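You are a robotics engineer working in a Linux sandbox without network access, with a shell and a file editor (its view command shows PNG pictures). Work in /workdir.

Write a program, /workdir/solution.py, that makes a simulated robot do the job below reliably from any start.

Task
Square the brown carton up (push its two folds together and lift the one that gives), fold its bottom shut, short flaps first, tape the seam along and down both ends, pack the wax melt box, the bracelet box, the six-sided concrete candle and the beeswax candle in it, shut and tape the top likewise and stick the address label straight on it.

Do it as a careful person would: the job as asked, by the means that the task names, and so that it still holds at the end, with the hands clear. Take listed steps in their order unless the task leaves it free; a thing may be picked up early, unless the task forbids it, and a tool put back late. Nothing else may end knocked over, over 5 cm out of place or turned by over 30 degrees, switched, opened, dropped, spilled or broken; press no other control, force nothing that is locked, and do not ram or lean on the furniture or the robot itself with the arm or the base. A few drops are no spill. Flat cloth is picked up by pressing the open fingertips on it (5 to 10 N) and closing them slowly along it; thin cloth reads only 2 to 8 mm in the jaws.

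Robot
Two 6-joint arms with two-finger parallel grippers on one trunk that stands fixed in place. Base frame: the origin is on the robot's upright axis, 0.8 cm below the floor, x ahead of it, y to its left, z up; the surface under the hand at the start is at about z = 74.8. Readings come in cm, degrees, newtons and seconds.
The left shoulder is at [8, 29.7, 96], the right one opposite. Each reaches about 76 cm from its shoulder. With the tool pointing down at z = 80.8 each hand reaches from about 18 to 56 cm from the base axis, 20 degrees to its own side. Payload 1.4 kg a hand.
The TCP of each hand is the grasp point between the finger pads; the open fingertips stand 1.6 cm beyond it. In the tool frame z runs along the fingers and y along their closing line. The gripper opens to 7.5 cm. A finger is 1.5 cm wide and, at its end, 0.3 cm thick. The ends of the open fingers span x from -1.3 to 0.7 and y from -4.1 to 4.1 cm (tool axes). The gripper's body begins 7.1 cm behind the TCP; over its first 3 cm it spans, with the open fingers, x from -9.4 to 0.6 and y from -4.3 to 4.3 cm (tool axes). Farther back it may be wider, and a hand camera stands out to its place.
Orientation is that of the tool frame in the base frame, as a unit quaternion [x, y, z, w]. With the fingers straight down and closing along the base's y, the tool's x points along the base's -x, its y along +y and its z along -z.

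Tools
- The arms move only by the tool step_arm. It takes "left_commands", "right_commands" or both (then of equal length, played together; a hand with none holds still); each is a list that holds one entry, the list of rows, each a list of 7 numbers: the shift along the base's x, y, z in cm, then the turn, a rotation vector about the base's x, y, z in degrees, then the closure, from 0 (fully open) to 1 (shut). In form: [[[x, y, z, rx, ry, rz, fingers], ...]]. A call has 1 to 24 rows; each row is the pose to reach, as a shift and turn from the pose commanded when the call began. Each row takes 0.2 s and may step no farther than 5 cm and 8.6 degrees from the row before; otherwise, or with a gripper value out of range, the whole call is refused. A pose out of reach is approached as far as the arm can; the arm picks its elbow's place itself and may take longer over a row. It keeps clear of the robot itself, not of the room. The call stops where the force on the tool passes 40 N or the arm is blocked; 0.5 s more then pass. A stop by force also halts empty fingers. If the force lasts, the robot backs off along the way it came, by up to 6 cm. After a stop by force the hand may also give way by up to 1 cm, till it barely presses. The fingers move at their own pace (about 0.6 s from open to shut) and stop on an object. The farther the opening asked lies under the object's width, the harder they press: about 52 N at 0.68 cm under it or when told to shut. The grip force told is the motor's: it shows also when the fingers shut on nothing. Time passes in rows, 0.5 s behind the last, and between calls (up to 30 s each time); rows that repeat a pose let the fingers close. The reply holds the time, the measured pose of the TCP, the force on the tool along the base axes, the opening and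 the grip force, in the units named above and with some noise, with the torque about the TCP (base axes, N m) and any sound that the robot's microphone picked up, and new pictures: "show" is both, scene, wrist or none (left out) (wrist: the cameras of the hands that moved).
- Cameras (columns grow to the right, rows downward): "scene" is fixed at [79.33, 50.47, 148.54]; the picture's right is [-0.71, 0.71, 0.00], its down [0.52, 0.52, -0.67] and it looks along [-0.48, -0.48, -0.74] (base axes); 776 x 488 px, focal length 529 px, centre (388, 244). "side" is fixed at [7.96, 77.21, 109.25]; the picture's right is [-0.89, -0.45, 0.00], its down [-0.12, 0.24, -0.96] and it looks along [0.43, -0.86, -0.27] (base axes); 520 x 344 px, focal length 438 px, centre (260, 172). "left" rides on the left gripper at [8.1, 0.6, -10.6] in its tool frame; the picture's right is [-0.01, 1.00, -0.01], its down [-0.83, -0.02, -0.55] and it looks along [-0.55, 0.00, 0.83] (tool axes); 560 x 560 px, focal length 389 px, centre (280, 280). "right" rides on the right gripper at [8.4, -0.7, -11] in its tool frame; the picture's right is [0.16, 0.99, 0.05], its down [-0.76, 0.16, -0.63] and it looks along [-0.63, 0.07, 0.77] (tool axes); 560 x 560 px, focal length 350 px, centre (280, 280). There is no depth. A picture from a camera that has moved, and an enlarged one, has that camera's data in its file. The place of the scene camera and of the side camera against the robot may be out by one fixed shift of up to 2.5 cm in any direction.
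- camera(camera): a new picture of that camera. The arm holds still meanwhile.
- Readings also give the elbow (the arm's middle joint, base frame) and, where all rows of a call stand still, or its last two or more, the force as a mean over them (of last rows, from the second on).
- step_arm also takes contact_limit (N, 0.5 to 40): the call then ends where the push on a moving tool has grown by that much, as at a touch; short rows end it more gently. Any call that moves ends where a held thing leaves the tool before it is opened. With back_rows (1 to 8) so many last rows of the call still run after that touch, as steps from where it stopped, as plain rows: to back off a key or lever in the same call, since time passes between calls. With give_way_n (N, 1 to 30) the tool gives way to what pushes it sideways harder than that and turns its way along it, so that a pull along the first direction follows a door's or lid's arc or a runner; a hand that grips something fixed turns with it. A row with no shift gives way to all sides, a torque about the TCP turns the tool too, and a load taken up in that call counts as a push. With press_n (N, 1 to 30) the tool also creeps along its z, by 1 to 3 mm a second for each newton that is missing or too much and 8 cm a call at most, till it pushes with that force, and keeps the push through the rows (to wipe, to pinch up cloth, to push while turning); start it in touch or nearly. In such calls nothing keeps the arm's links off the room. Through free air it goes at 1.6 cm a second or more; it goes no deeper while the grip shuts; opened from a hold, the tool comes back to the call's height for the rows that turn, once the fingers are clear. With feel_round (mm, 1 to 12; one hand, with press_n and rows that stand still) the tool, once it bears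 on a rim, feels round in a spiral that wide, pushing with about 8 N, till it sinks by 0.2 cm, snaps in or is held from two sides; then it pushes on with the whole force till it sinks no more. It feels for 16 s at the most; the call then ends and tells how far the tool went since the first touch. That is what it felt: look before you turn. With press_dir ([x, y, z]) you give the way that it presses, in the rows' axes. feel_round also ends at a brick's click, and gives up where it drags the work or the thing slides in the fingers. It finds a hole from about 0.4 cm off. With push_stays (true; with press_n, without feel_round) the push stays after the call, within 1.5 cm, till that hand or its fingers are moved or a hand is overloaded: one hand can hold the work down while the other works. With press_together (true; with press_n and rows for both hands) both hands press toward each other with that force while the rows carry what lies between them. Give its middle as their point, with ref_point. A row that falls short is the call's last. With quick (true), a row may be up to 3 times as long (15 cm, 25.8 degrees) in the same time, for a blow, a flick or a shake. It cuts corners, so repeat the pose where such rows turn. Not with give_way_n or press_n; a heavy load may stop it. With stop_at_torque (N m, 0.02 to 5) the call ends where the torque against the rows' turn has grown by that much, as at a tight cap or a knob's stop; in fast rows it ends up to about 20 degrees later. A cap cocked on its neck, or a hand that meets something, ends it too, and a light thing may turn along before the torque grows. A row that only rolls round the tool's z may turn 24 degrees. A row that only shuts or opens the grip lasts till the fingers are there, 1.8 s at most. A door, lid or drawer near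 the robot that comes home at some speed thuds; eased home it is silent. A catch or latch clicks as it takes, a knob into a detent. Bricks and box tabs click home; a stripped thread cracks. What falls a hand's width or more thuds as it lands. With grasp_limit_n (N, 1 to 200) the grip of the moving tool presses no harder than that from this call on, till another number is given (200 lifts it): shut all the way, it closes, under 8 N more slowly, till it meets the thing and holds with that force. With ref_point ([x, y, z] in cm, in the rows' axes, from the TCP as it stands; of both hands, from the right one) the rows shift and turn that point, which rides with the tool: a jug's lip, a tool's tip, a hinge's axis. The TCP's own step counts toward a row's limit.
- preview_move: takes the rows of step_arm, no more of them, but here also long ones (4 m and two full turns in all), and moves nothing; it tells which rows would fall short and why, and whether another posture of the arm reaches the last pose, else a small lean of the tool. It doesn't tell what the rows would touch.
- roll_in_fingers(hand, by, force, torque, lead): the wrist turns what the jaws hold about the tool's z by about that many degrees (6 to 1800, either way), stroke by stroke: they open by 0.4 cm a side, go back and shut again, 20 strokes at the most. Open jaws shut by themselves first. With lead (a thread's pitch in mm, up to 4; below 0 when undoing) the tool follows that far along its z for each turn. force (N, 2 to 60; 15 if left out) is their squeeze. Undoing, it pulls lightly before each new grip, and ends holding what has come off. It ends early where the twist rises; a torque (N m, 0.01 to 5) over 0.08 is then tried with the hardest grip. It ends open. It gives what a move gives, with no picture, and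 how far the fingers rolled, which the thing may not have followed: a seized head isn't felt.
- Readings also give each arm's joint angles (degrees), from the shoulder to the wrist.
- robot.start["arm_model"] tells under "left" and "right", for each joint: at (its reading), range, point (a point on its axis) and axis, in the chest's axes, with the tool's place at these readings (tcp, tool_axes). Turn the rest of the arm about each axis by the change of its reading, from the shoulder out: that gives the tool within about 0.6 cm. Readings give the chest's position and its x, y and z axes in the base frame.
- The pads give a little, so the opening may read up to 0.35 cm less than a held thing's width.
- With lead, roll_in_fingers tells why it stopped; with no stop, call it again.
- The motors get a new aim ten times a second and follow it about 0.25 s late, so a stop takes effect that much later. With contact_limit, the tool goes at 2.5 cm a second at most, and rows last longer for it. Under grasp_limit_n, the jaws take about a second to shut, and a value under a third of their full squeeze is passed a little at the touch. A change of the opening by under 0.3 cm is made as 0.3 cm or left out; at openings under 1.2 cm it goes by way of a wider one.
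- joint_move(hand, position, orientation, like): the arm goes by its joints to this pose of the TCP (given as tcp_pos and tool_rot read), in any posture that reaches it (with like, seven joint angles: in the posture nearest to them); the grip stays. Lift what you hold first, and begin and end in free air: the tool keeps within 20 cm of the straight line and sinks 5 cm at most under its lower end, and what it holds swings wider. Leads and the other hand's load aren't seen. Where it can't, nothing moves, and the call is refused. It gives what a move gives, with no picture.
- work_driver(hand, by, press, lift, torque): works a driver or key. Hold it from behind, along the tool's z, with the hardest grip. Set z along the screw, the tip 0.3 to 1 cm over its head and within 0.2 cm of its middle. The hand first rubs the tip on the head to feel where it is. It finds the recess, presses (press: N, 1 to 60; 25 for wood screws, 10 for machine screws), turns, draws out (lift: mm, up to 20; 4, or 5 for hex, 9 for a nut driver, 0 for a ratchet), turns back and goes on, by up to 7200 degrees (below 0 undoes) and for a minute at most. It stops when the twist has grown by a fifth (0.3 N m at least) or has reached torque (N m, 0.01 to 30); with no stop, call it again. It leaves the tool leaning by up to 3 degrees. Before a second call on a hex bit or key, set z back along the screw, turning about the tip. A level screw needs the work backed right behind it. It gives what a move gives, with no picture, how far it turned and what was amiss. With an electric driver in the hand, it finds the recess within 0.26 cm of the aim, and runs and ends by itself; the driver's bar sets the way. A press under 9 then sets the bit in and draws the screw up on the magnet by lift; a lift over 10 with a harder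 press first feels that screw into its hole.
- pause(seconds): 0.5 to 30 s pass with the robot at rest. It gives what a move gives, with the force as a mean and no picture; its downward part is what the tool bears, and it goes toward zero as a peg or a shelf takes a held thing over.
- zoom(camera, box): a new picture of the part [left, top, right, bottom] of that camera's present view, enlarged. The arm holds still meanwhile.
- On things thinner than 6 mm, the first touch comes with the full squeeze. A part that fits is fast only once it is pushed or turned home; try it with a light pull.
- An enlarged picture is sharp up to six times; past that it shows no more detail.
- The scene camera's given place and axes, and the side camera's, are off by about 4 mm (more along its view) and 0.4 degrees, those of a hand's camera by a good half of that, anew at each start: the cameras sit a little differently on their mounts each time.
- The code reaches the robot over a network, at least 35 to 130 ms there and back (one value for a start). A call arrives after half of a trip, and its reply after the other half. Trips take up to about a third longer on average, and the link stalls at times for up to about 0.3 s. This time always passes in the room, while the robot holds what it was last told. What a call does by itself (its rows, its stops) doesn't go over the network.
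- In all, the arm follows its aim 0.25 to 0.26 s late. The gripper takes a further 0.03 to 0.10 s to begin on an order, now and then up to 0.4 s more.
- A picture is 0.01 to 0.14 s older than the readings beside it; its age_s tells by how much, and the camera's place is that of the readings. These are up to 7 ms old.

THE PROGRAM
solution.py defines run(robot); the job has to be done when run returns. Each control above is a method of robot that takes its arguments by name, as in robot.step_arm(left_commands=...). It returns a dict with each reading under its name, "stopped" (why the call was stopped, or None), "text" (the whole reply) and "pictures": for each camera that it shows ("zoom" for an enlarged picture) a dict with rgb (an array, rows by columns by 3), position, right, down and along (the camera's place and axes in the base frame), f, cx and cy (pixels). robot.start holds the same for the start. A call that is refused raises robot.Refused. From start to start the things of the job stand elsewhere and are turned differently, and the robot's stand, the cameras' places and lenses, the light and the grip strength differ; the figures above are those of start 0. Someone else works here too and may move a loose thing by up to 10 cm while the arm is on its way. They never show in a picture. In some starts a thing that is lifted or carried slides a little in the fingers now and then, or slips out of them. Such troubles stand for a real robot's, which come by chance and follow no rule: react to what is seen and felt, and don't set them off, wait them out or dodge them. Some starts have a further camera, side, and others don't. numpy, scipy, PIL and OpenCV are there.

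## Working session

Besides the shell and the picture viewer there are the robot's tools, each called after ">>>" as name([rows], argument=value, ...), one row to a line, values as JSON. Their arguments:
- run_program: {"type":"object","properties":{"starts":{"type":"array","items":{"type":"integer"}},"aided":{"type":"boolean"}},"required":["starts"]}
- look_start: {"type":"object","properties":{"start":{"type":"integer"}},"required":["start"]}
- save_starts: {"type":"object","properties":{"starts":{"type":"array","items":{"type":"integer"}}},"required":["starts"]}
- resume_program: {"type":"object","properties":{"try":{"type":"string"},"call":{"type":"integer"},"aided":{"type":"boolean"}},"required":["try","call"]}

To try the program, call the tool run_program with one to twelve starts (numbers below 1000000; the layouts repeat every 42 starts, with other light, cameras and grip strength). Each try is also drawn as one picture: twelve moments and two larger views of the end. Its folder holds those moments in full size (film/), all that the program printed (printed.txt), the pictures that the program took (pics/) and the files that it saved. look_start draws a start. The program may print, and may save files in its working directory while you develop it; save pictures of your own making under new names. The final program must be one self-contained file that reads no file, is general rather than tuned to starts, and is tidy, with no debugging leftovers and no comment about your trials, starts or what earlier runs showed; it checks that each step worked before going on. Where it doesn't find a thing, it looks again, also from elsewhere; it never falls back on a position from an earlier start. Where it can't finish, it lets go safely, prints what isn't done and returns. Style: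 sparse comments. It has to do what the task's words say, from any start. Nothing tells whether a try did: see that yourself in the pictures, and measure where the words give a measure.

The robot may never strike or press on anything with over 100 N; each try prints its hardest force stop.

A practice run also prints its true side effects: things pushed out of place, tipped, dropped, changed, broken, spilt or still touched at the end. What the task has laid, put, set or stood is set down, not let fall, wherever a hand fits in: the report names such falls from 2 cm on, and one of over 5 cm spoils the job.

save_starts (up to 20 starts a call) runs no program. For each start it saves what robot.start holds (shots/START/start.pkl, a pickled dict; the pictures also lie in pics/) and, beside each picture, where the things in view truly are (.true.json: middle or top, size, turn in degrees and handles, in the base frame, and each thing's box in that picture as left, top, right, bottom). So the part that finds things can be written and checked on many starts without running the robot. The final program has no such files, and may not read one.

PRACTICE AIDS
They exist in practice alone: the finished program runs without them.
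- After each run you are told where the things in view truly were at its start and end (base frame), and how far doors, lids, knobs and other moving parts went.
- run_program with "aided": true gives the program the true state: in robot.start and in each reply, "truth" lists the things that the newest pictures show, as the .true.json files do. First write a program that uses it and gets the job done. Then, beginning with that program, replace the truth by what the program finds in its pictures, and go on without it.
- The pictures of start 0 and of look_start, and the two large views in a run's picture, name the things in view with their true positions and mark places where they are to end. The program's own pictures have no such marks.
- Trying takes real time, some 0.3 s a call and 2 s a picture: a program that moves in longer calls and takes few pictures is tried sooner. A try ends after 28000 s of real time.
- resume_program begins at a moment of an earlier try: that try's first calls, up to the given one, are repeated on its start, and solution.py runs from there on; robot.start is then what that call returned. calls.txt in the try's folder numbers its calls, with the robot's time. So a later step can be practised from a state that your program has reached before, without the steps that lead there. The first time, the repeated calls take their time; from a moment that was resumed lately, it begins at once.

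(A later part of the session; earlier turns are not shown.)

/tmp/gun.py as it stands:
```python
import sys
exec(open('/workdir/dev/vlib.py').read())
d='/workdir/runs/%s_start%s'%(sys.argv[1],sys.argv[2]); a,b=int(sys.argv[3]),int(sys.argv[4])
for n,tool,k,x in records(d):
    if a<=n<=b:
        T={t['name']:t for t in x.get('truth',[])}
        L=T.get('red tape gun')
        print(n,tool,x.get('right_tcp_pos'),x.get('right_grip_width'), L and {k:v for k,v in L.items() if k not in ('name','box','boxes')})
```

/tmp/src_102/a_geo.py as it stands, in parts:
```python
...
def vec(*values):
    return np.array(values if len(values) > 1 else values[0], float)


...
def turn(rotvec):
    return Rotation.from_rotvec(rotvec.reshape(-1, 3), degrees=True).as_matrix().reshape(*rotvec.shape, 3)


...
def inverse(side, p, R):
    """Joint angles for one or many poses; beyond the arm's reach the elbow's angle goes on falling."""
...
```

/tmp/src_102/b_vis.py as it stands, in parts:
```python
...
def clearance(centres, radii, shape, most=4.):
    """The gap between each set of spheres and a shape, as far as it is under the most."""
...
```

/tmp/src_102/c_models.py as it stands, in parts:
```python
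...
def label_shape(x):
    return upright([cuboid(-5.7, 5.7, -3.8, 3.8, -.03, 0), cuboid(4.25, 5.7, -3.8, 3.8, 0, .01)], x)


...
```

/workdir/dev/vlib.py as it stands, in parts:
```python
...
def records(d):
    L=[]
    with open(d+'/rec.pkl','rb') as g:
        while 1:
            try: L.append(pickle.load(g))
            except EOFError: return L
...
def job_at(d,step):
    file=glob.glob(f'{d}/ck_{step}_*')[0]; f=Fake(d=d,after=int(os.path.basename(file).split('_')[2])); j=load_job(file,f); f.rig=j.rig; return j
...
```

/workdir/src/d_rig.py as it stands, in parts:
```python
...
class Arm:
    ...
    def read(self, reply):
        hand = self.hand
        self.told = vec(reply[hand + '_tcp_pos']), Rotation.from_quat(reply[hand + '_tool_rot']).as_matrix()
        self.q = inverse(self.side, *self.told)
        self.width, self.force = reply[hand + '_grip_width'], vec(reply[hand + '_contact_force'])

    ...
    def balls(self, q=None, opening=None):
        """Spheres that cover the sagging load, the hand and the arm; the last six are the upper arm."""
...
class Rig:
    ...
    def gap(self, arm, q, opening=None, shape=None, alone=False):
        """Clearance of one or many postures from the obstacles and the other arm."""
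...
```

```bash
cd /workdir && dev/f.sh 104 194 235 262 190; python3 /tmp/gun.py 104 194 250 259; cat src/d_rig.py | sed -n 150,350p
```

```text
237 watch 0.62 [48.8 -0.8 74.6 32.3 90.1 20.1 91.4 93.1 99.8 0.] ERR[0.1 -0.2 -0.2] 0 C[44.6,5.8,87.6] y-148 B95,95,20,91 T-,-0,-,-1
238 fold_left_flap:1865 L[41.7 7.9 98.9] F[5 -2 2] m26 C[44.6,5.8,87.6] y-148 B95,95,20,91 T-,-0,-,-1 
239 fold_left_flap:1867 L[48.4 -3.2 97.3] F[-6 5 4] m25 gap0.8 C[45.1,5.0,87.6] y-148 B95,95,57,91 T-,-0,-,7 
240 fold_left_flap:1870 L[49.4 -4.7 92.5] F[0 0 15] m29 gap1.0 C[44.9,5.3,87.6] y-148 B99,99,87,91 T-,-0,-,4 
241 fold_left_flap:1871 R[48.7 -11.6 102.5] F[-4 1 -3] m-2 C[44.9,5.3,87.6] y-148 B99,99,87,91 T-,-0,-,4 
242 fold_left_flap:1872 L[49. -4.7 92.3] F[0 -1 21] m26 C[44.9,5.4,87.6] y-148 B98,99,91,90 T-,-0,-,3 
245 watch 0.54 [49.2 -1.1 74.6 33.1 89.3 92.3 98.4 90.9 106.3 0.] ERR[0.1 -0. -0.2] 1 C[44.9,5.4,87.6] y-148 B98,99,91,90 T-,-0,-,4
246 == 6 take_gun
249 see tape gun 0.67 [40.06 -38.23 77.52 269.98 0. 0. 1.] ERR[0.1 -0.1 -0.1] -0
250 pick:1250 R[38. -33.2 81.2] F[1 -1 2] w4.97 m8 C[44.9,5.3,87.6] y-148 B98,99,91,90 T-,-,-,4 
251 see tape gun 0.61 [39.96 -38.12 77.52 270.52 0. 0. 1.] ERR[-0. -0. -0.1] 1
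251 see tape gun 0.66 [40. -38.22 77.52 270.24 0. 0. 1.] ERR[-0. -0.1 -0.1] 0
252 pick:1256 R[38. -33.2 75.7] F[0 -1 3] w4.97 m8 C[44.9,5.3,87.6] y-148 B98,-,91,90 T-,-0,4,4 
252 down 0.0016834233499167794
253 see tape gun 0.48 [40.36 -38.21 77.52 271.83 0. 0. 1.] ERR[0.4 -0.1 -0.1] 2
254 take:1219 R[38. -33.2 75.7] F[-1 -1 1] w2.18 m8 C[44.9,5.3,87.6] y-148 B98,-,91,90 T-,-0,4,4 
255 pick:1262 R[38.1 -33.1 81.4] F[-1 0 -7] w2.18 m8 C[44.9,5.3,87.6] y-148 B98,-,91,90 T-,-0,4,4 
257 inhand tape gun 0.55 [-0. -0.1 -0.1 -0. 0.5 0.2] ERR[0.1 -0.1 -0.2] 0
259 take_gun:1947 R[49.1 0.9 110.1] F[-6 -1 -6] w2.18 m11 C[44.9,5.3,87.6] y-148 B98,-,91,89 T-,-0,4,4 
261 inhand tape gun 0.59 [0.2 -0.1 -0.1 0.1 5. -0.7] ERR[-0.2 0.4 0.2] -36
262 == 7 tape
250 step_arm [38.27, -32.16, 82.42] 4.97 {'centre': [40.0, -38.1, 77.6], 'size': [30.7, 12.5, 5.8], 'yaw': -90.0, 'tilt': 0, 'foot_top_z': [74.7, 80.5], 'handles': [[38.2, -28.7, 77.6]]}
251 camera None None {'centre': [40.0, -38.1, 77.6], 'size': [30.7, 12.5, 5.8], 'yaw': -90.0, 'tilt': 0, 'foot_top_z': [74.7, 80.5], 'handles': [[38.2, -28.7, 77.6]]}
252 step_arm [38.3, -32.17, 76.91] 4.97 {'centre': [40.0, -38.1, 77.6], 'size': [30.7, 12.5, 5.8], 'yaw': -90.0, 'tilt': 0, 'foot_top_z': [74.7, 80.5], 'handles': [[38.2, -28.7, 77.6]]}
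253 camera None None {'centre': [40.0, -38.1, 77.6], 'size': [30.7, 12.5, 5.8], 'yaw': -90.0, 'tilt': 0, 'foot_top_z': [74.7, 80.5], 'handles': [[38.2, -28.7, 77.6]]}
254 step_arm [38.34, -32.16, 76.89] 2.18 {'centre': [39.9, -38.1, 77.6], 'size': [30.7, 12.5, 5.8], 'yaw': -89.0, 'tilt': 0, 'foot_top_z': [74.7, 80.5], 'handles': [[38.0, -28.8, 77.6]]}
255 step_arm [38.36, -32.11, 82.65] 2.18 {'centre': [39.8, -37.9, 83.2], 'size': [30.7, 12.5, 5.8], 'yaw': -90.0, 'tilt': 1, 'foot_top_z': [80.0, 86.4], 'handles': [[38.1, -28.6, 83.3]]}
256 camera None None {'centre': [39.8, -37.9, 83.2], 'size': [30.7, 12.5, 5.8], 'yaw': -90.0, 'tilt': 1, 'foot_top_z': [80.0, 86.4], 'handles': [[38.0, -28.6, 83.3]]}
257 zoom None None {'centre': [39.8, -38.0, 83.2], 'size': [30.7, 12.5, 5.8], 'yaw': -90.0, 'tilt': 1, 'foot_top_z': [80.0, 86.4], 'handles': [[38.0, -28.6, 83.3]]}
258 step_arm [53.58, -9.05, 106.96] 2.18 {'centre': [59.5, -9.7, 105.3], 'size': [30.7, 12.5, 5.8], 'yaw': -6.0, 'tilt': 61, 'foot_top_z': [91.5, 119.0], 'handles': [[50.8, -9.7, 108.9]]}
259 step_arm [49.4, -0.41, 110.57] 2.18 {'centre': [54.5, 2.1, 108.2], 'size': [30.7, 12.5, 5.8], 'yaw': 36.0, 'tilt': 91, 'foot_top_z': [94.0, 122.4], 'handles': [[47.6, -3.0, 112.4]]}
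                arm.read(reply)
        self.heard += str(reply.get('heard', ''))
        return reply

    def wait(self, seconds):
        self.call('pause', seconds=seconds)

    def move(self, paths, speed=3., swing=7., rest=1, **options):
        """Plays the arms' lists of orders together, at so many cm and degrees a row."""
        rows = {arm: [arm.order] for arm in paths}
        for arm in paths:
            arm.idle = False
        for goals in zip(*paths.values()):
            legs = [(own, own[-1], goal, turn_of(goal.R @ own[-1].R.T)) for own, goal in zip(rows.values(), goals)]
            count = 1 + int(max(max(norm(b.p - a.p) / speed, norm(w) / swing) for _, a, b, w in legs))
            for own, a, b, w in legs:
                own += [Order(a.p + f * (b.p - a.p), turn(f * w) @ a.R, a.grip if b.grip is None else b.grip)
                        for f in np.arange(1, count + 1) / count]
        rows = {arm: own[1:] + own[-1:] * rest for arm, own in rows.items()}
        shortfall = 0
        while any(rows.values()):
            waiting = {arm: arm.told for arm in self.arms if arm not in rows}
            reply = self.call('step_arm', **options, **{
                arm.hand + '_commands': [[np.r_[p - arm.order.p, turn_of(R @ arm.order.R.T), grip].tolist()
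                                          for p, R, grip in own[:24]]] for arm, own in rows.items()})
            stop, short, done = reply['stopped'], ''.join(reply[key] for key in reply if 'out of reach' in key), 24
            if stop and 'measured' in stop:
                for arm, told in waiting.items():
                    arm.order, arm.adrift = Order(*told, arm.order.grip), True
            if stop and 'left the tool' in stop and not any(len(arm.load) for arm in rows):
                for arm, own in rows.items():
                    arm.order, arm.adrift = Order(*arm.told, own[:24][-1].grip), True
                return self.move({arm: own[row_named(stop) - 1:] for arm, own in rows.items()}, speed, swing, 0, **options)
            if short and not stop:
                done, shortfall = row_named(short), shortfall + 1
                stop = short if shortfall > 3 else None
            for arm, own in rows.items():
                arm.order = Order(*arm.told, own[:24][-1].grip) if stop else own[:done][-1]
                arm.adrift |= bool(stop or short) or 'press_n' in options
            if stop:
                self.body_margin += .8 * ('body' in short)
                raise Failed(stop)
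            if any(arm.width < arm.gripped - 1.5 for arm in self.arms):
                raise Failed('a held thing has left the fingers')
            rows = {arm: own[done:] for arm, own in rows.items()}

    def grip(self, arm, closure, force=200):
        self.move({arm: [arm.shifted(ZERO, closure)]}, rest=0, grasp_limit_n=force)

    def gap(self, arm, q, opening=None, shape=None, alone=False):
        """Clearance of one or many postures from the obstacles and the other arm."""
        centres, radii = arm.balls(q, opening)
        shape = self.WALLS + (self.obstacles() if shape is None else shape)
        gap = np.minimum(clearance(centres[..., :-6, :], radii[:-6], shape),
                         clearance(centres[..., :-6, :], radii[:-6] + self.body_margin, self.BODY))
        camera, upper_arm = centres[..., -15:-14, :], centres[..., -7:, :]
        gap = np.minimum(gap, norm(camera - upper_arm, axis=-1).min(-1) - 7)
        return gap if alone else np.minimum(gap, self.other(arm).distance(centres, radii) - 2)

    def make_way(self, arm, orders):
        """Takes the other hand away if it has only been looking and the orders lead near it."""
        other = self.other(arm)
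        if other.idle and min(other.distance(*arm.balls(inverse(arm.side, *order[:2]))) for order in orders) < 7:
            self.stand_by(other)

    def choose(self, series, cost, room=2.5, **options):
        """Index and flaw of the best of many series of postures: cheap, clear of things, off the joints' ends."""
        series = {arm: q.reshape(len(cost), -1, 6) for arm, q in series.items()}
        flaw = sum(lack(margin(q).min(1), 10) for q in series.values())
        cost = cost + self.random.uniform(0, self.attempt / 2, len(cost))
        best, total = None, np.inf
        for batch in np.array_split(np.argsort(cost + flaw), 1 + len(cost) // 60):
            if (cost + flaw)[batch[0]] >= total:
                break
            for arm, q in series.items():
                flaw[batch] += lack(self.gap(arm, q[batch], **options).min(1), room)
            k = batch[np.argmin((cost + flaw)[batch])]
            if (cost + flaw)[k] < total:
                best, total = k, (cost + flaw)[k]
        return best, flaw[best]

    def route(self, arm, start, goal, openings, count=8):
        """Postures from start to goal, by a roadmap whose links are checked as they are needed. A heavy load stays low."""
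        ends, weights = vec(start, goal), vec(1, 1, 1, .6, .6, .4)

        def gaps(q):
            return vec([self.gap(arm, q, opening) for opening in openings])

        def shortfall(q):
            need = np.minimum((tight[:, None] + .1 * cdist(q * weights, ends * weights)).min(-1), 3) - .5
            return (need - gaps(q)).max(0, initial=0)

        tight, (p, R) = gaps(ends), arm.pose(ends)
        nodes = [arm.joints(p + up * Z - back * R[..., 2], R, ZERO) for up in (0, 5, 12) for back in (0, 5, 12)][1:]
        nodes += [middle + self.random.normal(0, size, (count + 24 * bool(arm.weight), 6)) / weights
                  for middle in (start, goal, ends.mean(0)) for size in (8, 18, 35)]
        nodes = np.vstack(nodes)
        nodes = np.vstack([ends, nodes[(margin(nodes) > 3) & (shortfall(nodes) == 0)]])
        lengths = cdist(nodes * weights, nodes * weights)
        lifts = arm.weight * np.maximum(0, arm.point(ZERO, nodes)[:, 2] - p[:, 2].min())
        costs, lacks = lengths * (1 + np.add.outer(lifts, lifts) / 80) + 10, {}
        while True:
            before = shortest_path(costs, indices=1, return_predecessors=True)[1]
            way = [0]
            while way[-1] != 1:
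                way.append(before[way[-1]])
            links = [tuple(sorted(link)) for link in zip(way, way[1:])]
            if all(link in lacks for link in links):
                break
            for i, j in set(links) - set(lacks):
                lacks[i, j] = shortfall(np.linspace(nodes[i], nodes[j], 3 + int(lengths[i, j] / 3))).max()
                costs[i, j] = costs[j, i] = costs[i, j] + 200 * lacks[i, j]
        worst = max(lacks[link] for link in links)
        log(*['tight route', worst, tight, count] * int(worst > .7))
        if worst > .7 and count < 40:
            return self.route(arm, start, goal, openings, count + 16)
        if worst > 2.2:
            raise Failed(f'no free way for the {arm.hand} arm')
        return nodes[way]

    def travel(self, arm, order, pace=1.):
        """Takes the arm through free air to the order."""
        if arm.adrift:
            with suppress(self.robot.Refused):
                self.call('joint_move', hand=arm.hand, position=arm.order.p.tolist(),
                          orientation=Rotation.from_matrix(arm.order.R).as_quat().tolist())
                arm.adrift = False
        openings = [arm.width] if order.grip in (None, arm.order.grip) else [arm.width, 7.5 * (1 - order.grip)]
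        way = self.route(arm, inverse(arm.side, *arm.order[:2]), inverse(arm.side, *order[:2]), openings)
        orders = []
        for a, b in zip(way, way[1:]):
            p, R, _ = skeleton(arm.side, np.linspace(a, b, 11))
            rate = max(norm(np.diff(p, axis=0), axis=1).max() / 4.4, norm(turn_of(R[1:] @ R[:-1].mT), axis=1).max() / 8)
            orders += [arm.at(q, order.grip) for q in np.linspace(a, b, 2 + int(10 * rate / pace))]
        self.move({arm: orders[1:]}, 4.8, 8.4)

    def stand_by(self, arm):
        """Puts the hand up at its own side, out of the other one's way and of the scene camera's sight."""
        swing, eye = arm.side * np.arange(30, 91, 10), told_place(self.scene_picture)[0]
        q = arm.joints(shoulder(arm.side) + 25 * toward(swing) + 5 * Z, leaning(25, swing, swing))
        centres, radii = arm.balls(q, 7.5)
        sights = unit(np.stack(grid(range(32, 62, 6), range(-18, 22, 6), (76, 88)), -1) - eye)
        hiding = (norm(np.cross(sights[:, None, None], centres - eye), axis=-1) < radii + 1).any(-1).mean(0)
        order = arm.at(q[np.argmin(hiding + abs(swing) / 500)])
        if norm(order.p - arm.order.p) > 2:
            self.travel(arm, order)

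    def masks(self, riding=None):
        result = []
        for arm in self.arms:
            centres, radii = (values[len(arm.load):] for values in arm.balls())
            result.append((centres, radii * 1.3 + .1 if arm is riding else radii + .6))
        return result

    def view(self, arm):
        picture = self.call('camera', camera=arm.hand)['pictures'][arm.hand]
        view, q = View(picture, arm.camera(), VIEW_SPREAD, self.masks(arm)), arm.q
        view.locate = lambda: arm.camera(q)
        return view

    def scene(self, target, radius):
        """The scene camera's view of a ball round the target."""
        whole = self.scene_picture

        def locate():
            return twisted(told_place(whole), self.scene_error)

        d = (target - locate()[0]) @ locate()[1]
        size = vec(whole['rgb'].shape[1::-1])
        half = size / 2 * np.clip(2 * radius * whole['f'] / d[2] / size[1], .2, 1)
        middle = np.clip(size / 2 + whole['f'] * d[:2] / d[2], half, size - half)
        box = np.r_[middle - half, middle + half].round().astype(int).tolist()
        view = View(self.call('zoom', camera='scene', box=box)['pictures']['zoom'], locate(),
                    vec(.3, .3, .3, .05, .05, .05), self.masks())
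        view.locate = locate
        return view

    def look(self, arm, target, distance=32., slope=55., bearing=None, unlike=()):
        """A hand camera's view of the target, from about that far, that steeply and along that bearing."""
        count = 4000
        far, steep = distance * self.random.uniform(.75, 1.5, count), slope + self.random.uniform(-25, 25, count)
        ahead = heading(target - shoulder(arm.side)) + self.random.normal(0, 70, count)
        sight = toward(ahead) * cos(steep)[:, None] - np.outer(sin(steep), Z)
        eyes = target - far[:, None] * sight
        R = frame(sight, self.random.normal(size=(count, 3))) @ turn(-13 * X) @ arm.mount[1].T
        q = arm.joints(eyes, R, arm.mount[0])
        cost = norm(q - arm.q, axis=1) / 70 + (4 * np.log(far / distance)) ** 2 + ((steep - slope) / 20) ** 2
        if bearing is not None:
            cost += (wrap(ahead - bearing) / 35) ** 2
        for earlier in unlike:
            cost += 6 * np.exp(-norm(q - earlier, axis=1) / 70)
        centres, radii = self.other(arm).balls()
        along = np.clip(sight @ (target - centres).T, 8, far[:, None])
        beside = norm(target - centres - along[..., None] * sight[:, None], axis=2) - radii
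        cost += np.maximum(0, 7 - beside.min(1)) / 2
        best, flaw = self.choose({arm: q}, cost, room=4)
        if flaw > 2:
            raise Failed(f'the {arm.hand} camera finds no viewpoint')
        self.travel(arm, arm.at(q[best]))
        arm.idle = True
        return self.view(arm)
```

```bash
cd /workdir && diff /tmp/src_102/d_rig.py src/d_rig.py; sed -n 1,150p src/d_rig.py
```

```text
232c232
<         """Postures from start to goal, by a roadmap whose links are checked as they are needed."""
---
>         """Postures from start to goal, by a roadmap whose links are checked as they are needed. A heavy load stays low."""
244c244
<         nodes += [middle + self.random.normal(0, size, (count, 6)) / weights
---
>         nodes += [middle + self.random.normal(0, size, (count + 24 * bool(arm.weight), 6)) / weights
249c249,250
<         costs, lacks = lengths + 10, {}
---
>         lifts = arm.weight * np.maximum(0, arm.point(ZERO, nodes)[:, 2] - p[:, 2].min())
>         costs, lacks = lengths * (1 + np.add.outer(lifts, lifts) / 80) + 10, {}


# ---------------------------------------------------------------- the robot

# How far the truth may lie from the readings: joint zeros, TCP shift, base tilt, camera shift, camera turn.
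ARM_ERROR = vec(.6, .6, .8, 3.2, 2.2, 3., .3, .3, .3, .4, .4, .4, .25, .25, .4, .25, .25, .25)
SCENE_ERROR = vec(1.4, 1.4, 1.4, .4, .4, .4)
VIEW_SPREAD = vec(.15, .15, .15, .3, .3, .3)
LEANS = np.stack(grid(*[range(-18, 19, 3)] * 3), -1)
Order = namedtuple('Order', 'p R grip')


def lack(value, wanted):
    """A cost that is 0 where the value is ample and 3 where it is nil."""
    return 3 * np.maximum(0, 1 - value / wanted) ** 2


def told_place(picture):
    return vec(picture['position']), np.column_stack([picture[key] for key in ('right', 'down', 'along')])


def row_named(text):
    return int(re.search(r'row (\d+)', text)[1])


class Arm:
    """Translates between true poses on one side and readings and orders on the other."""

    def __init__(self, hand, start):
        self.hand, self.side = hand, 1 if hand == 'left' else -1
        self.error = 0 * ARM_ERROR
        self.read(start)
        p, R = self.told
        self.order, self.adrift, self.idle = Order(p, R, 0), False, False
        eye, axes = told_place(start['pictures'][hand])
        self.mount = (eye - p) @ R, R.T @ axes
        self.let_go()

    def read(self, reply):
        hand = self.hand
        self.told = vec(reply[hand + '_tcp_pos']), Rotation.from_quat(reply[hand + '_tool_rot']).as_matrix()
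        self.q = inverse(self.side, *self.told)
        self.width, self.force = reply[hand + '_grip_width'], vec(reply[hand + '_contact_force'])

    def carry(self, shape, weight=0.):
        p, R = self.pose()
        self.load, self.weight, self.gripped = (corners(shape) - p) @ R, weight, self.width

    def let_go(self):
        self.load, self.weight, self.gripped = np.zeros((0, 3)), 0., 0.

    def assume(self, error):
        """The TCP's shift is that in the middle of the work space, which fixes the shift of the base."""
        middle = vec(43, 27 * self.side, 92)
        self.error = np.r_[error[:6], ZERO, error[9:]]
        self.error[6:9] = middle + error[6:9] - self.point(ZERO, inverse(self.side, middle, frame(-Z, Y)))

    def base_shift(self, q):
        """A large one fades as the arm straightens."""
        half = (q[..., 2] - FOREARM_BEND) / 2
        outward = toward(-self.side * q[..., 0]) @ self.error[6:9] * sin(q[..., 1] + half)
        return np.clip(4.5 * sin(half) / (abs(outward) + .01), .2, 1)[..., None] * self.error[6:9]

    def true(self, points, q):
        return (points - shoulder(self.side)) @ turn(-self.error[9:12]) + shoulder(self.side) + self.base_shift(q)

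    def pose(self, q=None):
        q = (self.q if q is None else q) + self.error[:6]
        p, R, _ = skeleton(self.side, q)
        return self.true(p, q), turn(self.error[9:12]) @ R

    def point(self, by=TIP, q=None):
        p, R = self.pose(q)
        return p + R @ by

    def camera(self, q=None):
        p, R = self.pose(q)
        offset, axes = twisted(self.mount, self.error[12:])
        return p + R @ offset, R @ axes

    def joints(self, point, R, by=TIP):
        """The joint readings at which the tool's point `by` truly is at the given point."""
        tilt, base, shift = turn(self.error[9:12]), shoulder(self.side), self.error[6:9]
        for _ in range(1 + int(norm(shift))):
            q = inverse(self.side, (point - R @ by - base - shift) @ tilt + base, tilt.T @ R)
            shift = self.base_shift(q)
        return q - self.error[:6]

    def at(self, q, grip=None):
        return Order(*skeleton(self.side, np.clip(q, JOINT_LOW - 3.5, JOINT_HIGH + 3.5))[:2], grip)

    def to(self, point, R, grip=None, force=ZERO, by=TIP):
        """The order under which the soft joints bear the load and push with the force at that pose."""
        q = self.joints(point, R, by)
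        if margin(q) < -2:
            options = self.joints(point, turn(LEANS) @ R, by)
            q = options[np.argmin(norm(LEANS, axis=1) - 5 * np.minimum(margin(options), -2))]
        nudged = q + np.degrees(1e-4) * np.eye(6)
        torque = (self.point(by, nudged) - self.point(by, q)) @ force
        if self.weight:
            middle = self.load.mean(0)
            torque += (self.point(middle, nudged) - self.point(middle, q))[:, 2] * self.weight
        return self.at(q + 1e4 * torque / JOINT_STIFFNESS, grip)

    def shifted(self, shift, grip=None):
        return Order(self.order.p + shift, self.order.R, grip)

    def balls(self, q=None, opening=None):
        """Spheres that cover the sagging load, the hand and the arm; the last six are the upper arm."""
        q = (self.q if q is None else q) + self.error[:6]
        p, R, (motor, knuckle, elbow, root) = skeleton(self.side, q)
        local = np.vstack([np.insert(self.load, 3, self.weight / 2, 1), hand_balls(self.width if opening is None else opening)])
        links = [motor, *np.linspace(knuckle, elbow, 7), *np.linspace(elbow, root, 7)[1:]]
        centres = np.concatenate([p[..., None, :] + local[:, :3] @ np.swapaxes(R, -1, -2), np.stack(links, -2)], -2)
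        return self.true(centres, q[..., None, :]), np.r_[local[:, 3], [4.4] * len(links)]

    def distance(self, centres, radii):
        """From one set of spheres, or from each of many."""
        own, sizes = self.balls()
        gaps = np.full(centres.shape[:-1], 99.)
        near = ((centres > own.min(0) - 16) & (centres < own.max(0) + 16)).all(-1)
        gaps[near] = (cdist(centres[near], own) - sizes).min(1)
        return (gaps - radii).min(-1)


class Rig:
    """Moves both arms clear of the obstacles and takes pictures."""

    BODY = [cuboid(-20, 16.3, -42, 42, 60, 89.3), column(-3, 0, 6, 89, 170, 6)]
    WALLS = [cuboid(-60, 90, 78, 99, 60, 170), cuboid(-60, 90, -99, -78, 60, 170)]

    def __init__(self, robot, obstacles):
        self.robot, self.obstacles = robot, obstacles
        self.left, self.right = self.arms = [Arm(hand, robot.start) for hand in ('left', 'right')]
        self.scene_picture, self.scene_error = robot.start['pictures']['scene'], 0 * SCENE_ERROR
        self.random, self.attempt, self.heard = np.random.default_rng(0), 0, ''
        self.body_margin = 0

    @property
    def troubles(self):
        return Failed, ValueError, self.robot.Refused

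    def other(self, arm):
        return self.right if arm is self.left else self.left

    def call(self, tool, **arguments):
        reply = getattr(self.robot, tool)(**arguments)
        for arm in self.arms:
            if arm.hand + '_tcp_pos' in reply:
                arm.read(reply)
```

```bash
cd /workdir && cat dev/vlib.py | head -80; cat /tmp/hts.py; sed -n 1,80p src/h_tape.py
```

```text
import pickle,sys,glob,time,os,json
sys.path.insert(0,'/workdir')
from tools_m import montage
for f in sorted(glob.glob('/workdir/src/[a-z]_*.py'))+['/workdir/dev/h.py']: exec(compile(open(f).read(),f,'exec'))
Rig.move=_move
def log(*a): print(DEV['n'],*a)
def bright(rgb):
    g=np.log(0.5)/np.log(np.clip(rgb.mean()/255,.1,.5)); return (255*(rgb[...,::-1]/255.)**g).astype(np.uint8)
def draw(v,shapes,tag='',screens=()):
    im=bright(v.rgb); im[~v.free]=im[~v.free]*[1,.6,.6]
    for shape in shapes:
        i,j,t=v.samples(shape,screens,5); V=corners(shape)
        for u in v.project(V[i]+t*(V[j]-V[i])): cv2.circle(im,tuple(int(a) for a in np.clip(u*8,-1e5,1e5)),7,(0,255,0),-1,cv2.LINE_AA,3)
    cv2.putText(im,tag,(5,25),0,.8,(0,255,255),2); return im
def crop(v,shape,size=380,pad=12,tag=''):
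    u=v.project(corners(shape)); c=(u.min(0)+u.max(0))/2; r=(u.max(0)-u.min(0)).max()/2+pad; k=size/2/r
    im=cv2.warpAffine(bright(v.rgb),np.array([[k,0,size/2-k*c[0]],[0,k,size/2-k*c[1]]]),(size,size),flags=cv2.INTER_CUBIC)
    i,j,t=v.samples(shape,(),7/k); V=corners(shape)
    for u in (v.project(V[i]+t*(V[j]-V[i]))-c)*k+size/2: cv2.circle(im,tuple(int(a) for a in np.clip(u*8,-1e5,1e5)),8,(0,255,0),-1,cv2.LINE_AA,3)
    cv2.putText(im,tag,(3,16),0,.5,(0,255,255),1); return im
def true_flat(T):
    C=T['brown carton']; c=vec(C['centre']); return vec(c[0],c[1],c[2]-.18,C['yaw'],2.1)
def records(d):
    L=[]
    with open(d+'/rec.pkl','rb') as g:
        while 1:
            try: L.append(pickle.load(g))
            except EOFError: return L
import functools
@functools.cache
def pic_files(d):
    F=sorted((f for f in glob.glob(d+'/pics/*.png') if '/000_' not in f),key=lambda f:int(os.path.basename(f).split('_')[0]))
    N=[x[0] for x in records(d) if x[1] in('camera','zoom')]; assert len(F)>=len(N),(len(F),len(N)); return dict(zip(N,F[len(F)-len(N):]))
class Fake:
    """Kinematic stand-in; with a run folder it replays that run's pictures and the readings before them."""
    Refused=KeyError
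    def __init__(s,start=None,d=None,after=0):
        s.d=d; s.start=start or (pickle.load(open(d+'/start.pkl','rb')) if not after else None); s.L=[x for x in records(d) if x[0]>after] if d else None; s.rig=None; s.truth={}
    def state(s):
        r={'stopped':None,'heard':'rip'}
        if s.L is not None:
            for n,tool,k,x in s.L:
                if tool in('camera','zoom'): break
                r.update({a:b for a,b in x.items() if a.startswith(('left_','right_'))})
        return r
    def step_arm(s,**k):
        r=s.state()
        for a in s.rig.arms:
            if a.hand+'_commands' in k:
                rows=vec(k[a.hand+'_commands'][0]); assert np.isfinite(rows).all() and len(rows)<=24
                if s.L is None:
                    r.update({a.hand+'_tcp_pos':a.order.p+rows[-1,:3],a.hand+'_tool_rot':Rotation.from_matrix(turn(rows[-1,3:6])@a.order.R).as_quat(),a.hand+'_grip_width':max(.03,7.5*(1-rows[-1,6])),a.hand+'_contact_force':ZERO})
        DEV['t']+=.2*len(rows)+.6; return r
    def pause(s,**k): return s.state()
    joint_move=pause
    def picture(s,name):
        if s.L is None: return {'pictures':{name:s.start['pictures']['scene' if name=='zoom' else name]}}
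        r=s.state()
        while s.L[0][1] not in('camera','zoom'): s.L.pop(0)
        n,tool,k,x=s.L.pop(0); DEV['n']=n
        for t in x.get('truth',[]): DEV['truth'][t['name']]=t; DEV['seen'][t['name']]=n
        return {**r,'pictures':{name:{**x['pictures'][name],'rgb':cv2.imread(pic_files(s.d)[n])[...,::-1].copy()}}}
    def camera(s,camera): return s.picture(camera)
    def zoom(s,**k): return s.picture('zoom')
def fake_job(**k):
    f=Fake(**k); j=Job(f); f.rig=j.rig; return j
def job_at(d,step):
    file=glob.glob(f'{d}/ck_{step}_*')[0]; f=Fake(d=d,after=int(os.path.basename(file).split('_')[2])); j=load_job(file,f); f.rig=j.rig; return j
def views_at(d,step,calls):
    """The job as of a checkpoint, and the views of the given picture calls."""
    j=job_at(d,step); V=[]; R=records(d)
    for c in calls:
        for n,tool,k,x in R:
            if n<c:
                for a in j.rig.arms:
                    if a.hand+'_tcp_pos' in x: a.read(x)
        j.rig.robot.L=[x for x in R if x[0]>=c]; n,tool,k,x=j.rig.robot.L[0]
        V.append(j.rig.scene(vec(45,0,80),20) if tool=='zoom' else j.rig.view(getattr(j,k['camera'])))
    return j,V
import glob,pickle,numpy as np,re,sys
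def records(d):
    L=[]
    with open(d+'/rec.pkl','rb') as g:
        while 1:
            try: L.append(pickle.load(g))
            except EOFError: return L
for d in sorted(glob.glob('/workdir/runs/099_*')+glob.glob('/workdir/runs/103_*')):
    names={}
    for l in open(d+'/log.txt'):
        m=re.match(r'(\d+) \d+s +(\w+):\d+',l)
        if m: names[int(m[1])]=m[2]
    out=[]; last={}
    for n,tool,k,x in records(d):
        for h in ('left','right'):
            if tool=='step_arm' and h+'_commands' in k and h in last:
                nm=names.get(n) or names.get(n+1) or names.get(n+2)
                rows=np.array(k[h+'_commands'][0])
                if nm=='put' and rows[0,6]==1 and len(rows)>5:
                    out.append('%s%.0f'%(h[0].upper(),last[h][2]+rows[:,2].max()-75))
            if h+'_tcp_pos' in x: last[h]=x[h+'_tcp_pos']
    print(d[-12:],' '.join(out))


# ---------------------------------------------------------------- taping and turning over

END = LONG / 2 + BOARD + ROLLER_RADIUS
# Roller along the seam and above the top, the gun's pitch, push outward and downward, the gun's yaw.
TAPE_START = ((END + 2.5, 3, 37), (END + 2.5, -1.2, 45, 0, 0, -8), (END + 1.8, -4.8, 55, 0, 0, -14))
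TAPE_FAR_END = ((END + .5, -5, 58, -7, 0, -15), (END + .4, -3.2, 57, -7, 0, -13), (END + .3, -1.5, 55, -7, 0, -9))
TAPE_FAR_EDGE = ((END, .1, 52, -7, -1, -6), (END - .4, 1.1, 49, -6, 0, -3), (END - 1.8, 1.4, 46, -4.5, 3))
TAPE_TOP = tuple((x, ROLLER_RADIUS - .3, pitch, -pull, 6) for x, pitch, pull in (
    (8.6, 45, 3.5), (8.6, 45, 1), (5.5, 44, 4.5), (2, 43, 4.5), (-2, 40, 4.5), (-5.5, 35, 4.5), (-9, 31, 4.5), (-9, 31, 1)))
TAPE_EASE = ((8.6, 2.6, 45, -1),) * 2
TAPE_NEAR_EDGE = ((-10.3, .9, 30, -3, 4), (-END, .6, 30, -2, 1), (-END - .1, -.4, 30))
TAPE_NEAR_END = ((-END + .3, -.8, 30, 6, 1), (-END + .3, -2.6, 29, 7.5, 2), (-END + .3, -4.5, 28, 7.5, 3))
TAPE_CUT = ((-END + .6, -4.5, 40, 7.5, 2), (-END + .8, -4.5, 50, 7, 2), (-END + .4, -4.5, 58, 6, 3))
TAPE_OFF = ((-15.5, -5, 52),)
PIVOT = vec(-3.5, 0, 1.6 - TALL / 2)


def roller_in_hand(grasp):
    return PAD + (ROLLER - grasp.point) @ grasp.R


def roll_tape(grasp, top, stages):
    """Aims for the gun's roller on the lengthwise carton."""
    def aim(x, z, pitch, outward=0, down=0, yaw=0):
        G = spin(yaw) @ turn(pitch * Y) @ turn(90 * X)
        return Aim(vec(x, 0, top + z), G @ grasp.R, None, vec(outward, 0, -down), roller_in_hand(grasp))

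    return [aim(*stage) for stage in stages]


class Taper(Folder):
    def taping_site(self, rim):
        sites = self.sites(np.arange(42, 54), np.arange(-7, 4), range(18, 40, 3))
        counter = span_short_flaps(rim, 0, 1.5, 0) if rim < TALL + 2 else back_wall(rim, 2.5)
        stages = TAPE_START + TAPE_NEAR_EDGE + TAPE_NEAR_END + TAPE_OFF
        aims = {self.left: [push_left_flap(rim, -2, .5), counter, push_left_flap(rim, 5.6, 0, 0, 25)],
                self.right: [pinch_right_flap(rim), push_right_flap(rim, .4, 4.8), hold_right_flap(rim, -4, 1),
                             *roll_tape(grasp_on(self.gun, self.gun.tilt, 0), rim, stages)]}
        cost = norm((sites - vec(47, -2, self.level, 28)) / vec(10, 10, 1, 20), axis=1)
        return self.choose_site(sites, cost, .85 * FOOTPRINT, aims, [self.gun])

    def take_gun(self):
        """Takes it anew if it has slid in the fingers on being lifted."""
        gun, site, right, grasp = self.gun, self.carton.x, self.right, grasp_on(self.gun, self.gun.tilt, 0)
        self.stretches, gun.restaged = [], False
        for last_try in (False, False, True):
            self.pick(gun, lambda: [grasp] if gun.restaged or self.awkward(gun, gun.x) < 3 else self.restage(gun))
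            held = self.in_hand(gun, grasp, gun.drops)
            if last_try or norm(held.point - grasp.point) < 1 and right.width > right.gripped - .025:
                break
            self.put(gun, gun.x[:4], held)
        self.go(right, site, roll_tape(grasp, rim_height(site) + BOARD, TAPE_START)[0], .7)
        gun.grasp = self.in_hand(gun, grasp)

    def seam_from_hand(self):
        """The carton's site, moved sideways to where the taping hand's own camera shows the seam."""
        site, across = self.carton.x, toward(self.carton.x[3] + 90)
        found = fit(standing_carton, site, [1.5, 1.5] + [0] * 8, [self.rig.view(self.right)], 1.2)
        log('seam', round(found.evidence, 2), (found.x - site)[:3] @ spin(site[3]))
        aside = (found.evidence > .45) * ((found.x - site)[:3] @ across) + (0, 0, -.7, .7)[self.rig.attempt]
        return site[:4] + aside * np.r_[across, 0]

    def run_tape(self):
        """Up the far end, along the seam and down the near end, while the left hand holds the carton."""
        rig, gun, grasp, left, right = self.rig, self.gun, self.gun.grasp, self.left, self.right
        site, seam, rim = self.carton.x, self.seam_from_hand(), rim_height(self.carton.x)
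        hold, track, S = partial(push_left_flap, rim + .1), seam.copy(), spin(site[3])

        def roller():
            return (right.point(roller_in_hand(grasp)) - seam[:3]) @ S

        def depth():
            return rim + BOARD - roller()[2]

        def roll(stages, face=ZERO, speed=.6, veer=ZERO):
            """Keeps to the seam, and takes the face that the roller presses on to be where it is felt."""
            rig.heard = ''
            for aim in roll_tape(grasp, rim + BOARD, stages):
```

```bash
cd /workdir && cat src/f_goods.py | sed -n 1,175p
```

```text
# ---------------------------------------------------------------- handling

PAD = vec(-.3, 0, 1)
HOPELESS = 14
Aim = namedtuple('Aim', 'point R grip force by', defaults=(None, ZERO, TIP))


def closure(opening):
    return float(np.clip(1 - opening / 7.5, 0, 1))


def seen_from_base(site, aim):
    """An aim that is given at a site (x, y, z and yaw), or at many sites."""
    S = spin(site[..., 3])
    return aim._replace(point=site[..., :3] + dot(S, aim.point[..., None, :]), R=S @ aim.R, force=S @ aim.force)


def postures(arm, sites, aims):
    aims = [seen_from_base(sites, aim) for aim in aims]
    return np.stack([arm.joints(aim.point, aim.R, aim.by) for aim in aims], -2)


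def above(aim, height, back=0.):
    return aim._replace(point=aim.point + height * Z - back * aim.R[..., 2], force=ZERO)


def grasp_on(item, tilt, roll, cant=0., along=0.):
    cant, along = (vec(value)[..., None] * toward(roll) for value in (cant, along))
    return Aim(item.hold + along, turn(cant) @ leaning(tilt, roll, roll), by=PAD)


def one_of(aims, index):
    return aims._replace(point=aims.point[index], R=aims.R[index])


def rolled(grasp, angle):
    return grasp._replace(point=grasp.point @ turn(-angle * X), R=turn(angle * X) @ grasp.R)


def dots(shape):
    """Points round the solids' ends."""
    return np.vstack([np.linspace(solid, np.roll(solid, 1, 1), 5).reshape(-1, 3) for solid in shape])


class Handler(Bench):
    """Picks things up and sets them down."""

    def orders(self, arm, site, aims):
        orders = [arm.to(*seen_from_base(site, aim)) for aim in aims]
        self.rig.make_way(arm, orders)
        return orders

    def go(self, arm, site, aim, pace=1.):
        self.rig.travel(arm, *self.orders(arm, site, [aim]), pace)

    def play(self, site, paths, speed=1., **options):
        self.rig.move({arm: self.orders(arm, site, aims) for arm, aims in paths.items()}, speed, **options)

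    def settle(self, arm, site, aim, tolerance=.2):
        """Makes up for the arm's lag, and returns the site as it then has to be ordered."""
        wanted, site = seen_from_base(site, aim).point, site[:4].copy()
        for _ in range(3):
            lag = wanted - arm.point(aim.by)
            if norm(lag) < tolerance:
                break
            site[:3] += .8 * np.clip(lag, -1, 1)
            self.play(site, {arm: [aim]})
        return site

    def short_of(self, arm, site, aim):
        return (arm.point(aim.by) - seen_from_base(site, aim).point)[2]

    def take(self, arm, thing, widths, force, weight=0.):
        opened = arm.order.grip
        self.rig.grip(arm, 1, force)
        if not widths[0] < arm.width < widths[1]:
            self.rig.grip(arm, opened)
            raise Failed(f'the {thing.name} is not in the fingers')
        arm.carry(thing.shape, weight)
        thing.held = arm

    def release(self, thing, site, opening):
        arm, thing.held, thing.upset = thing.held, None, False
        thing.x[:4] = site[:4]
        arm.let_go()
        self.rig.grip(arm, closure(opening))

    def arm_for(self, item):
        return self.left if item.side > 0 else self.right

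    def still_there(self, item, view):
        before = item.x
        return self.recognise(item, [view]) and norm((item.x - before)[:2]) < 1

    def pick(self, item, plan):
        """Lifts the item by the grasp that the plan returns first; the plan returns nothing if it has moved things."""
        arm, planned = self.arm_for(item), None
        for _ in range(8):
            views = self.find(arm, item)
            hidden = planned is not None and norm(item.x[:2] - planned[:2]) < .7
            chosen, planned = plan(), item.x
            if chosen is None:
                planned = None
                continue
            grasp = chosen[0]
            self.go(arm, item.x, above(grasp, 5.5)._replace(grip=closure(max(item.span + 2, 5))))
            views.append(self.rig.view(arm))
            if not (hidden or self.still_there(item, views[-1])):
                continue
            self.recognise(item, views)
            site = item.x
            self.play(site, {arm: [above(grasp, 3.5), grasp]}, contact_limit=22)
            log('down', self.short_of(arm, site, grasp))
            deep_enough = self.short_of(arm, site, grasp) < .8 + .2 * min(self.rig.attempt, 2)
            if deep_enough and (hidden or self.still_there(item, self.rig.view(arm))):
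                item.x, item.grasp = site, grasp
                self.take(arm, item, item.span + vec(-.7, .6), item.squeeze, item.weight)
            self.play(site, {arm: [above(grasp, 6)]}, 1.5)
            if item.held:
                return chosen
        raise Failed(f'the {item.name} could not be picked up')

    def in_hand(self, item, grasp, drops=(0,)):
        """The grasp as the hand's camera shows it, since things slide in the fingers."""
        arm = item.held
        close = [self.rig.view(arm)]
        sources = [(close + [self.rig.scene(arm.point(), 20)], .33), (close, .45)] if item is self.gun else [(close, .4)]
        R = arm.pose()[1] @ grasp.R.T
        origin = arm.point(PAD) - R @ grasp.point
        sliding = frame(Z, grasp.R[:, 1])

        def model(x):
            return placed(item.held_parts, *(R @ part for part in slid(x)))

        def slid(x):
            S = turn(sliding @ x[3:])
            return origin @ R + sliding @ x[:3] + grasp.point - S @ grasp.point, S

        guesses = [vec(0, 0, -drop, 0, pitch, 0) for drop in drops for pitch in item.pivots]
        for views, enough in sources:
            found = best_fit(model, guesses, item.play, views, window=.6, slack=item.slack)
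            log('inhand', item.name, round(found.evidence, 2), found.x.round(1), miss(item, np.r_[R @ slid(found.x)[0], 0, 0, 0, item.x[6]]))
            if found.evidence > enough:
                shift, S = slid(found.x)
                return grasp._replace(point=(grasp.point + origin @ R - shift) @ S, R=S.T @ grasp.R)
        return grasp

    def put(self, item, site, grasp):
        arm = item.held
        self.go(arm, site, above(grasp, 5), .7)
        grasp = self.in_hand(item, grasp, item.drops)
        self.play(site, {arm: [above(grasp, .1)]})
        self.release(item, site, max(item.span + 2, 5))
        self.play(site, {arm: [above(grasp, 5.5)]}, 2)

    def room_for(self, item, sites, zone):
        """The gap between the item, at each of the sites, and those points of the zone that are low enough."""
        low = zone[zone[:, 2] < self.level + item.height + 1, :2]
        centres = seen_from_base(sites[..., None, :], Aim(item.discs, np.eye(3))).point[..., :2]
        return (KDTree(low).query(centres)[0] - item.discs[:, 2]).min(-1)

    def awkward(self, item, sites):
        """How hard it is to take the item from the sites in the grasp that the work with it needs."""
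        roll = np.arange(0, 360, max(item.period, 60))
        flaws = lack(margin(postures(self.arm_for(item), sites, [grasp_on(item, item.tilt, r) for r in roll])), 15)
        return np.minimum(flaws.min(-1), 12) + np.minimum(flaws, 3).mean(-1) / 5

    def card_behind(self, item):
        """The instruction card's room, cut back as far as the item shows it to be free."""
        ahead = toward(self.table[3])
        return placed(self.fixed[1:], max(0, ((corners(item.shape) - self.table[:3]) @ ahead).max() - 41) * ahead, np.eye(3))

    def neighbours(self, item):
```

```bash
cd /workdir && cat > /tmp/r1.py <<'E'
exec(open('/workdir/dev/vlib.py').read())
d='/workdir/runs/104_start194'
j=job_at(d,7); R=records(d); a=j.right
print('feeder',j.feeder.x,'weight',a.weight,len(a.load), [t.name for t in j.things])
rec={x[0]:x for x in R}
a.read(rec[255][3]); p0,R0=a.told
rows=vec(rec[258][2]['right_commands'][0])
lab=label_shape(j.feeder.x)
for r in np.vstack([np.zeros(7),rows]):
    q=inverse(a.side,p0+r[:3],turn(r[3:6])@R0)
    c,rad=a.balls(q); n=len(a.load)
    print((p0+r[:3]).round(1),r[3:6].round(),'gun-label %.1f'%clearance(c[:n],0*rad[:n],lab),'hand-label %.1f'%clearance(c[n:],rad[n:],lab),'gap %.1f'%j.rig.gap(a,q),'zmin %.1f'%c[:n,2].min())
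E
python3 /tmp/r1.py; grep -n "def obstacles" -A8 src/e_survey.py; grep -n "class Gun" -A45 src/e_survey.py
```

```text
feeder [ 53.47 -44.44  82.11 -14.66] weight 4.0 136 ['carton', 'tape gun', 'label', 'wax melt box', 'bracelet box', 'beeswax candle', 'concrete candle']
[ 38.4 -32.1  82.6] [0. 0. 0.] gun-label 2.2 hand-label 4.0 gap 0.2 zmin 80.6
[ 41.  -31.8  83.4] [-0. -3.  3.] gun-label 0.1 hand-label 4.0 gap -1.9 zmin 81.3
[ 43.7 -31.4  84.2] [-1. -6.  5.] gun-label 0.7 hand-label 4.0 gap -1.3 zmin 82.2
[ 46.2 -31.1  85.2] [-2. -9.  7.] gun-label 1.6 hand-label 4.0 gap -0.4 zmin 83.3
[ 48.7 -30.7  86.4] [ -3. -11.   9.] gun-label 2.5 hand-label 4.0 gap 0.5 zmin 84.6
[ 51.  -30.4  87.8] [ -4. -14.  11.] gun-label 4.0 hand-label 4.0 gap 2.0 zmin 85.8
[ 53.2 -30.1  89.2] [ -5. -17.  13.] gun-label 4.0 hand-label 4.0 gap 3.1 zmin 87.0
[ 55.4 -29.8  90.8] [ -6. -20.  14.] gun-label 4.0 hand-label 4.0 gap 3.8 zmin 88.2
[ 55.4 -29.8  90.8] [ -6. -20.  14.] gun-label 4.0 hand-label 4.0 gap 3.8 zmin 88.2
[ 55.9 -28.5  91. ] [ -2. -20.  17.] gun-label 4.0 hand-label 4.0 gap 2.9 zmin 89.1
[ 56.4 -27.1  91.4] [  3. -20.  19.] gun-label 4.0 hand-label 4.0 gap 2.1 zmin 88.3
[ 56.9 -25.6  91.8] [  7. -20.  21.] gun-label 4.0 hand-label 4.0 gap 1.9 zmin 87.4
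[ 57.2 -24.1  92.4] [ 11. -20.  24.] gun-label 4.0 hand-label 4.0 gap 2.4 zmin 86.7
[ 57.5 -22.6  93.1] [ 16. -20.  27.] gun-label 4.0 hand-label 4.0 gap 2.5 zmin 86.2
[ 57.6 -21.1  94. ] [ 20. -20.  29.] gun-label 4.0 hand-label 4.0 gap 2.8 zmin 85.8
[ 57.7 -19.5  94.9] [ 24. -21.  32.] gun-label 4.0 hand-label 4.0 gap 2.8 zmin 85.7
[ 57.7 -18.   96. ] [ 28. -21.  35.] gun-label 4.0 hand-label 4.0 gap 3.4 zmin 85.8
[ 57.6 -16.5  97.1] [ 33. -21.  38.] gun-label 4.0 hand-label 4.0 gap 3.9 zmin 86.1
[ 57.4 -15.   98.4] [ 37. -21.  42.] gun-label 4.0 hand-label 4.0 gap 4.0 zmin 86.6
[ 57.  -13.6  99.8] [ 41. -22.  45.] gun-label 4.0 hand-label 4.0 gap 3.7 zmin 87.4
[ 56.6 -12.3 101.2] [ 44. -22.  49.] gun-label 4.0 hand-label 4.0 gap 3.4 zmin 88.4
[ 56.1 -11.  102.7] [ 48. -23.  52.] gun-label 4.0 hand-label 4.0 gap 3.6 zmin 89.6
[ 55.4  -9.7 104.3] [ 52. -23.  56.] gun-label 4.0 hand-label 4.0 gap 3.7 zmin 91.0
[ 54.7  -8.6 106. ] [ 56. -24.  59.] gun-label 4.0 hand-label 4.0 gap 4.0 zmin 92.6
[ 53.8  -7.6 107.7] [ 59. -24.  63.] gun-label 4.0 hand-label 4.0 gap 4.0 zmin 94.4
110:    def obstacles(self, *but):
111-        return self.fixed + self.screens(*but)
112-
113-    def screens(self, *but):
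114-        return [solid for thing in self.things if not thing.held and thing not in but for solid in thing.shape]
115-
116-    def on_table(self, x, y):
117-        return vec(x, y, self.level)
118-
89:class Gun(Thing):
90-    side, squeeze, weight, tilt, foot = -1, 200, 4., 43, 2.9
91-    drops, pivots, play, slack = (0, 1.6, 2.8), (0, -6, 6, 12), (.3, .3, .2, .5, 2, 2), .6
92-    held_parts = [*GUN_PARTS[:-1], SIDE_PLATE, HANDLE_END]
93-    period, span, height, hold = 360, 2., 5.7, vec(-5.1, -1.9, -1.2)
94-    discs = vec((-14, -1.9, 2), (-10, -1.9, 2.5), (-5, -1.9, 2.5), (3.7, .9, 5.4), (9, -3, 3), (13.5, -4, 2.5))
95-
96-    def __init__(self, level):
97-        super().__init__('tape gun', partial(rigid, GUN_PARTS), (0, 0, level + self.foot, 0, 0, 0, 1),
98-                         (1.5, 1.5, 0, 6, 0, 0, 0), range(-108, 109, 12))
99-
100-
101-class Bench:
102-    """What stands where, as the cameras tell it."""
103-
104-    def __init__(self, robot):
105-        self.rig = Rig(robot, self.obstacles)
106-        self.left, self.right = self.rig.arms
107-        self.level, self.things = TABLE_LEVEL, []
108-        self.fixed = [cuboid(14, 120, -90, 90, 60, TABLE_LEVEL + 11), cuboid(62, 120, -50, 50, 60, TABLE_LEVEL + 30)]
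109-
110-    def obstacles(self, *but):
111-        return self.fixed + self.screens(*but)
112-
113-    def screens(self, *but):
114-        return [solid for thing in self.things if not thing.held and thing not in but for solid in thing.shape]
115-
116-    def on_table(self, x, y):
117-        return vec(x, y, self.level)
118-
119-    def survey(self):
120-        rig, views, overviews = self.rig, [], []
121-        for arm in rig.arms:
122-            rig.stand_by(rig.other(arm))
123-            postures = []
124-            for distance in (44, 38, 34, 32, 32, 32):
125-                views.append(rig.look(arm, self.on_table(45, 0), distance, 55, None, postures))
126-                postures.append(arm.q)
127-            for x, y in ((52, 24), (42, 48)):
128-                overviews.append(rig.look(arm, self.on_table(x, y * arm.side), 42, 65))
129-        rig.stand_by(self.right)
130-        views.append(rig.scene(self.on_table(47, 0), 26))
131-        overviews += [rig.scene(self.on_table(47, y), radius) for y, radius in ((34, 28), (-36, 28), (0, 70))]
132-        self.find_carton(views)
133-        for view in overviews:
134-            view.put(view.locate())
```

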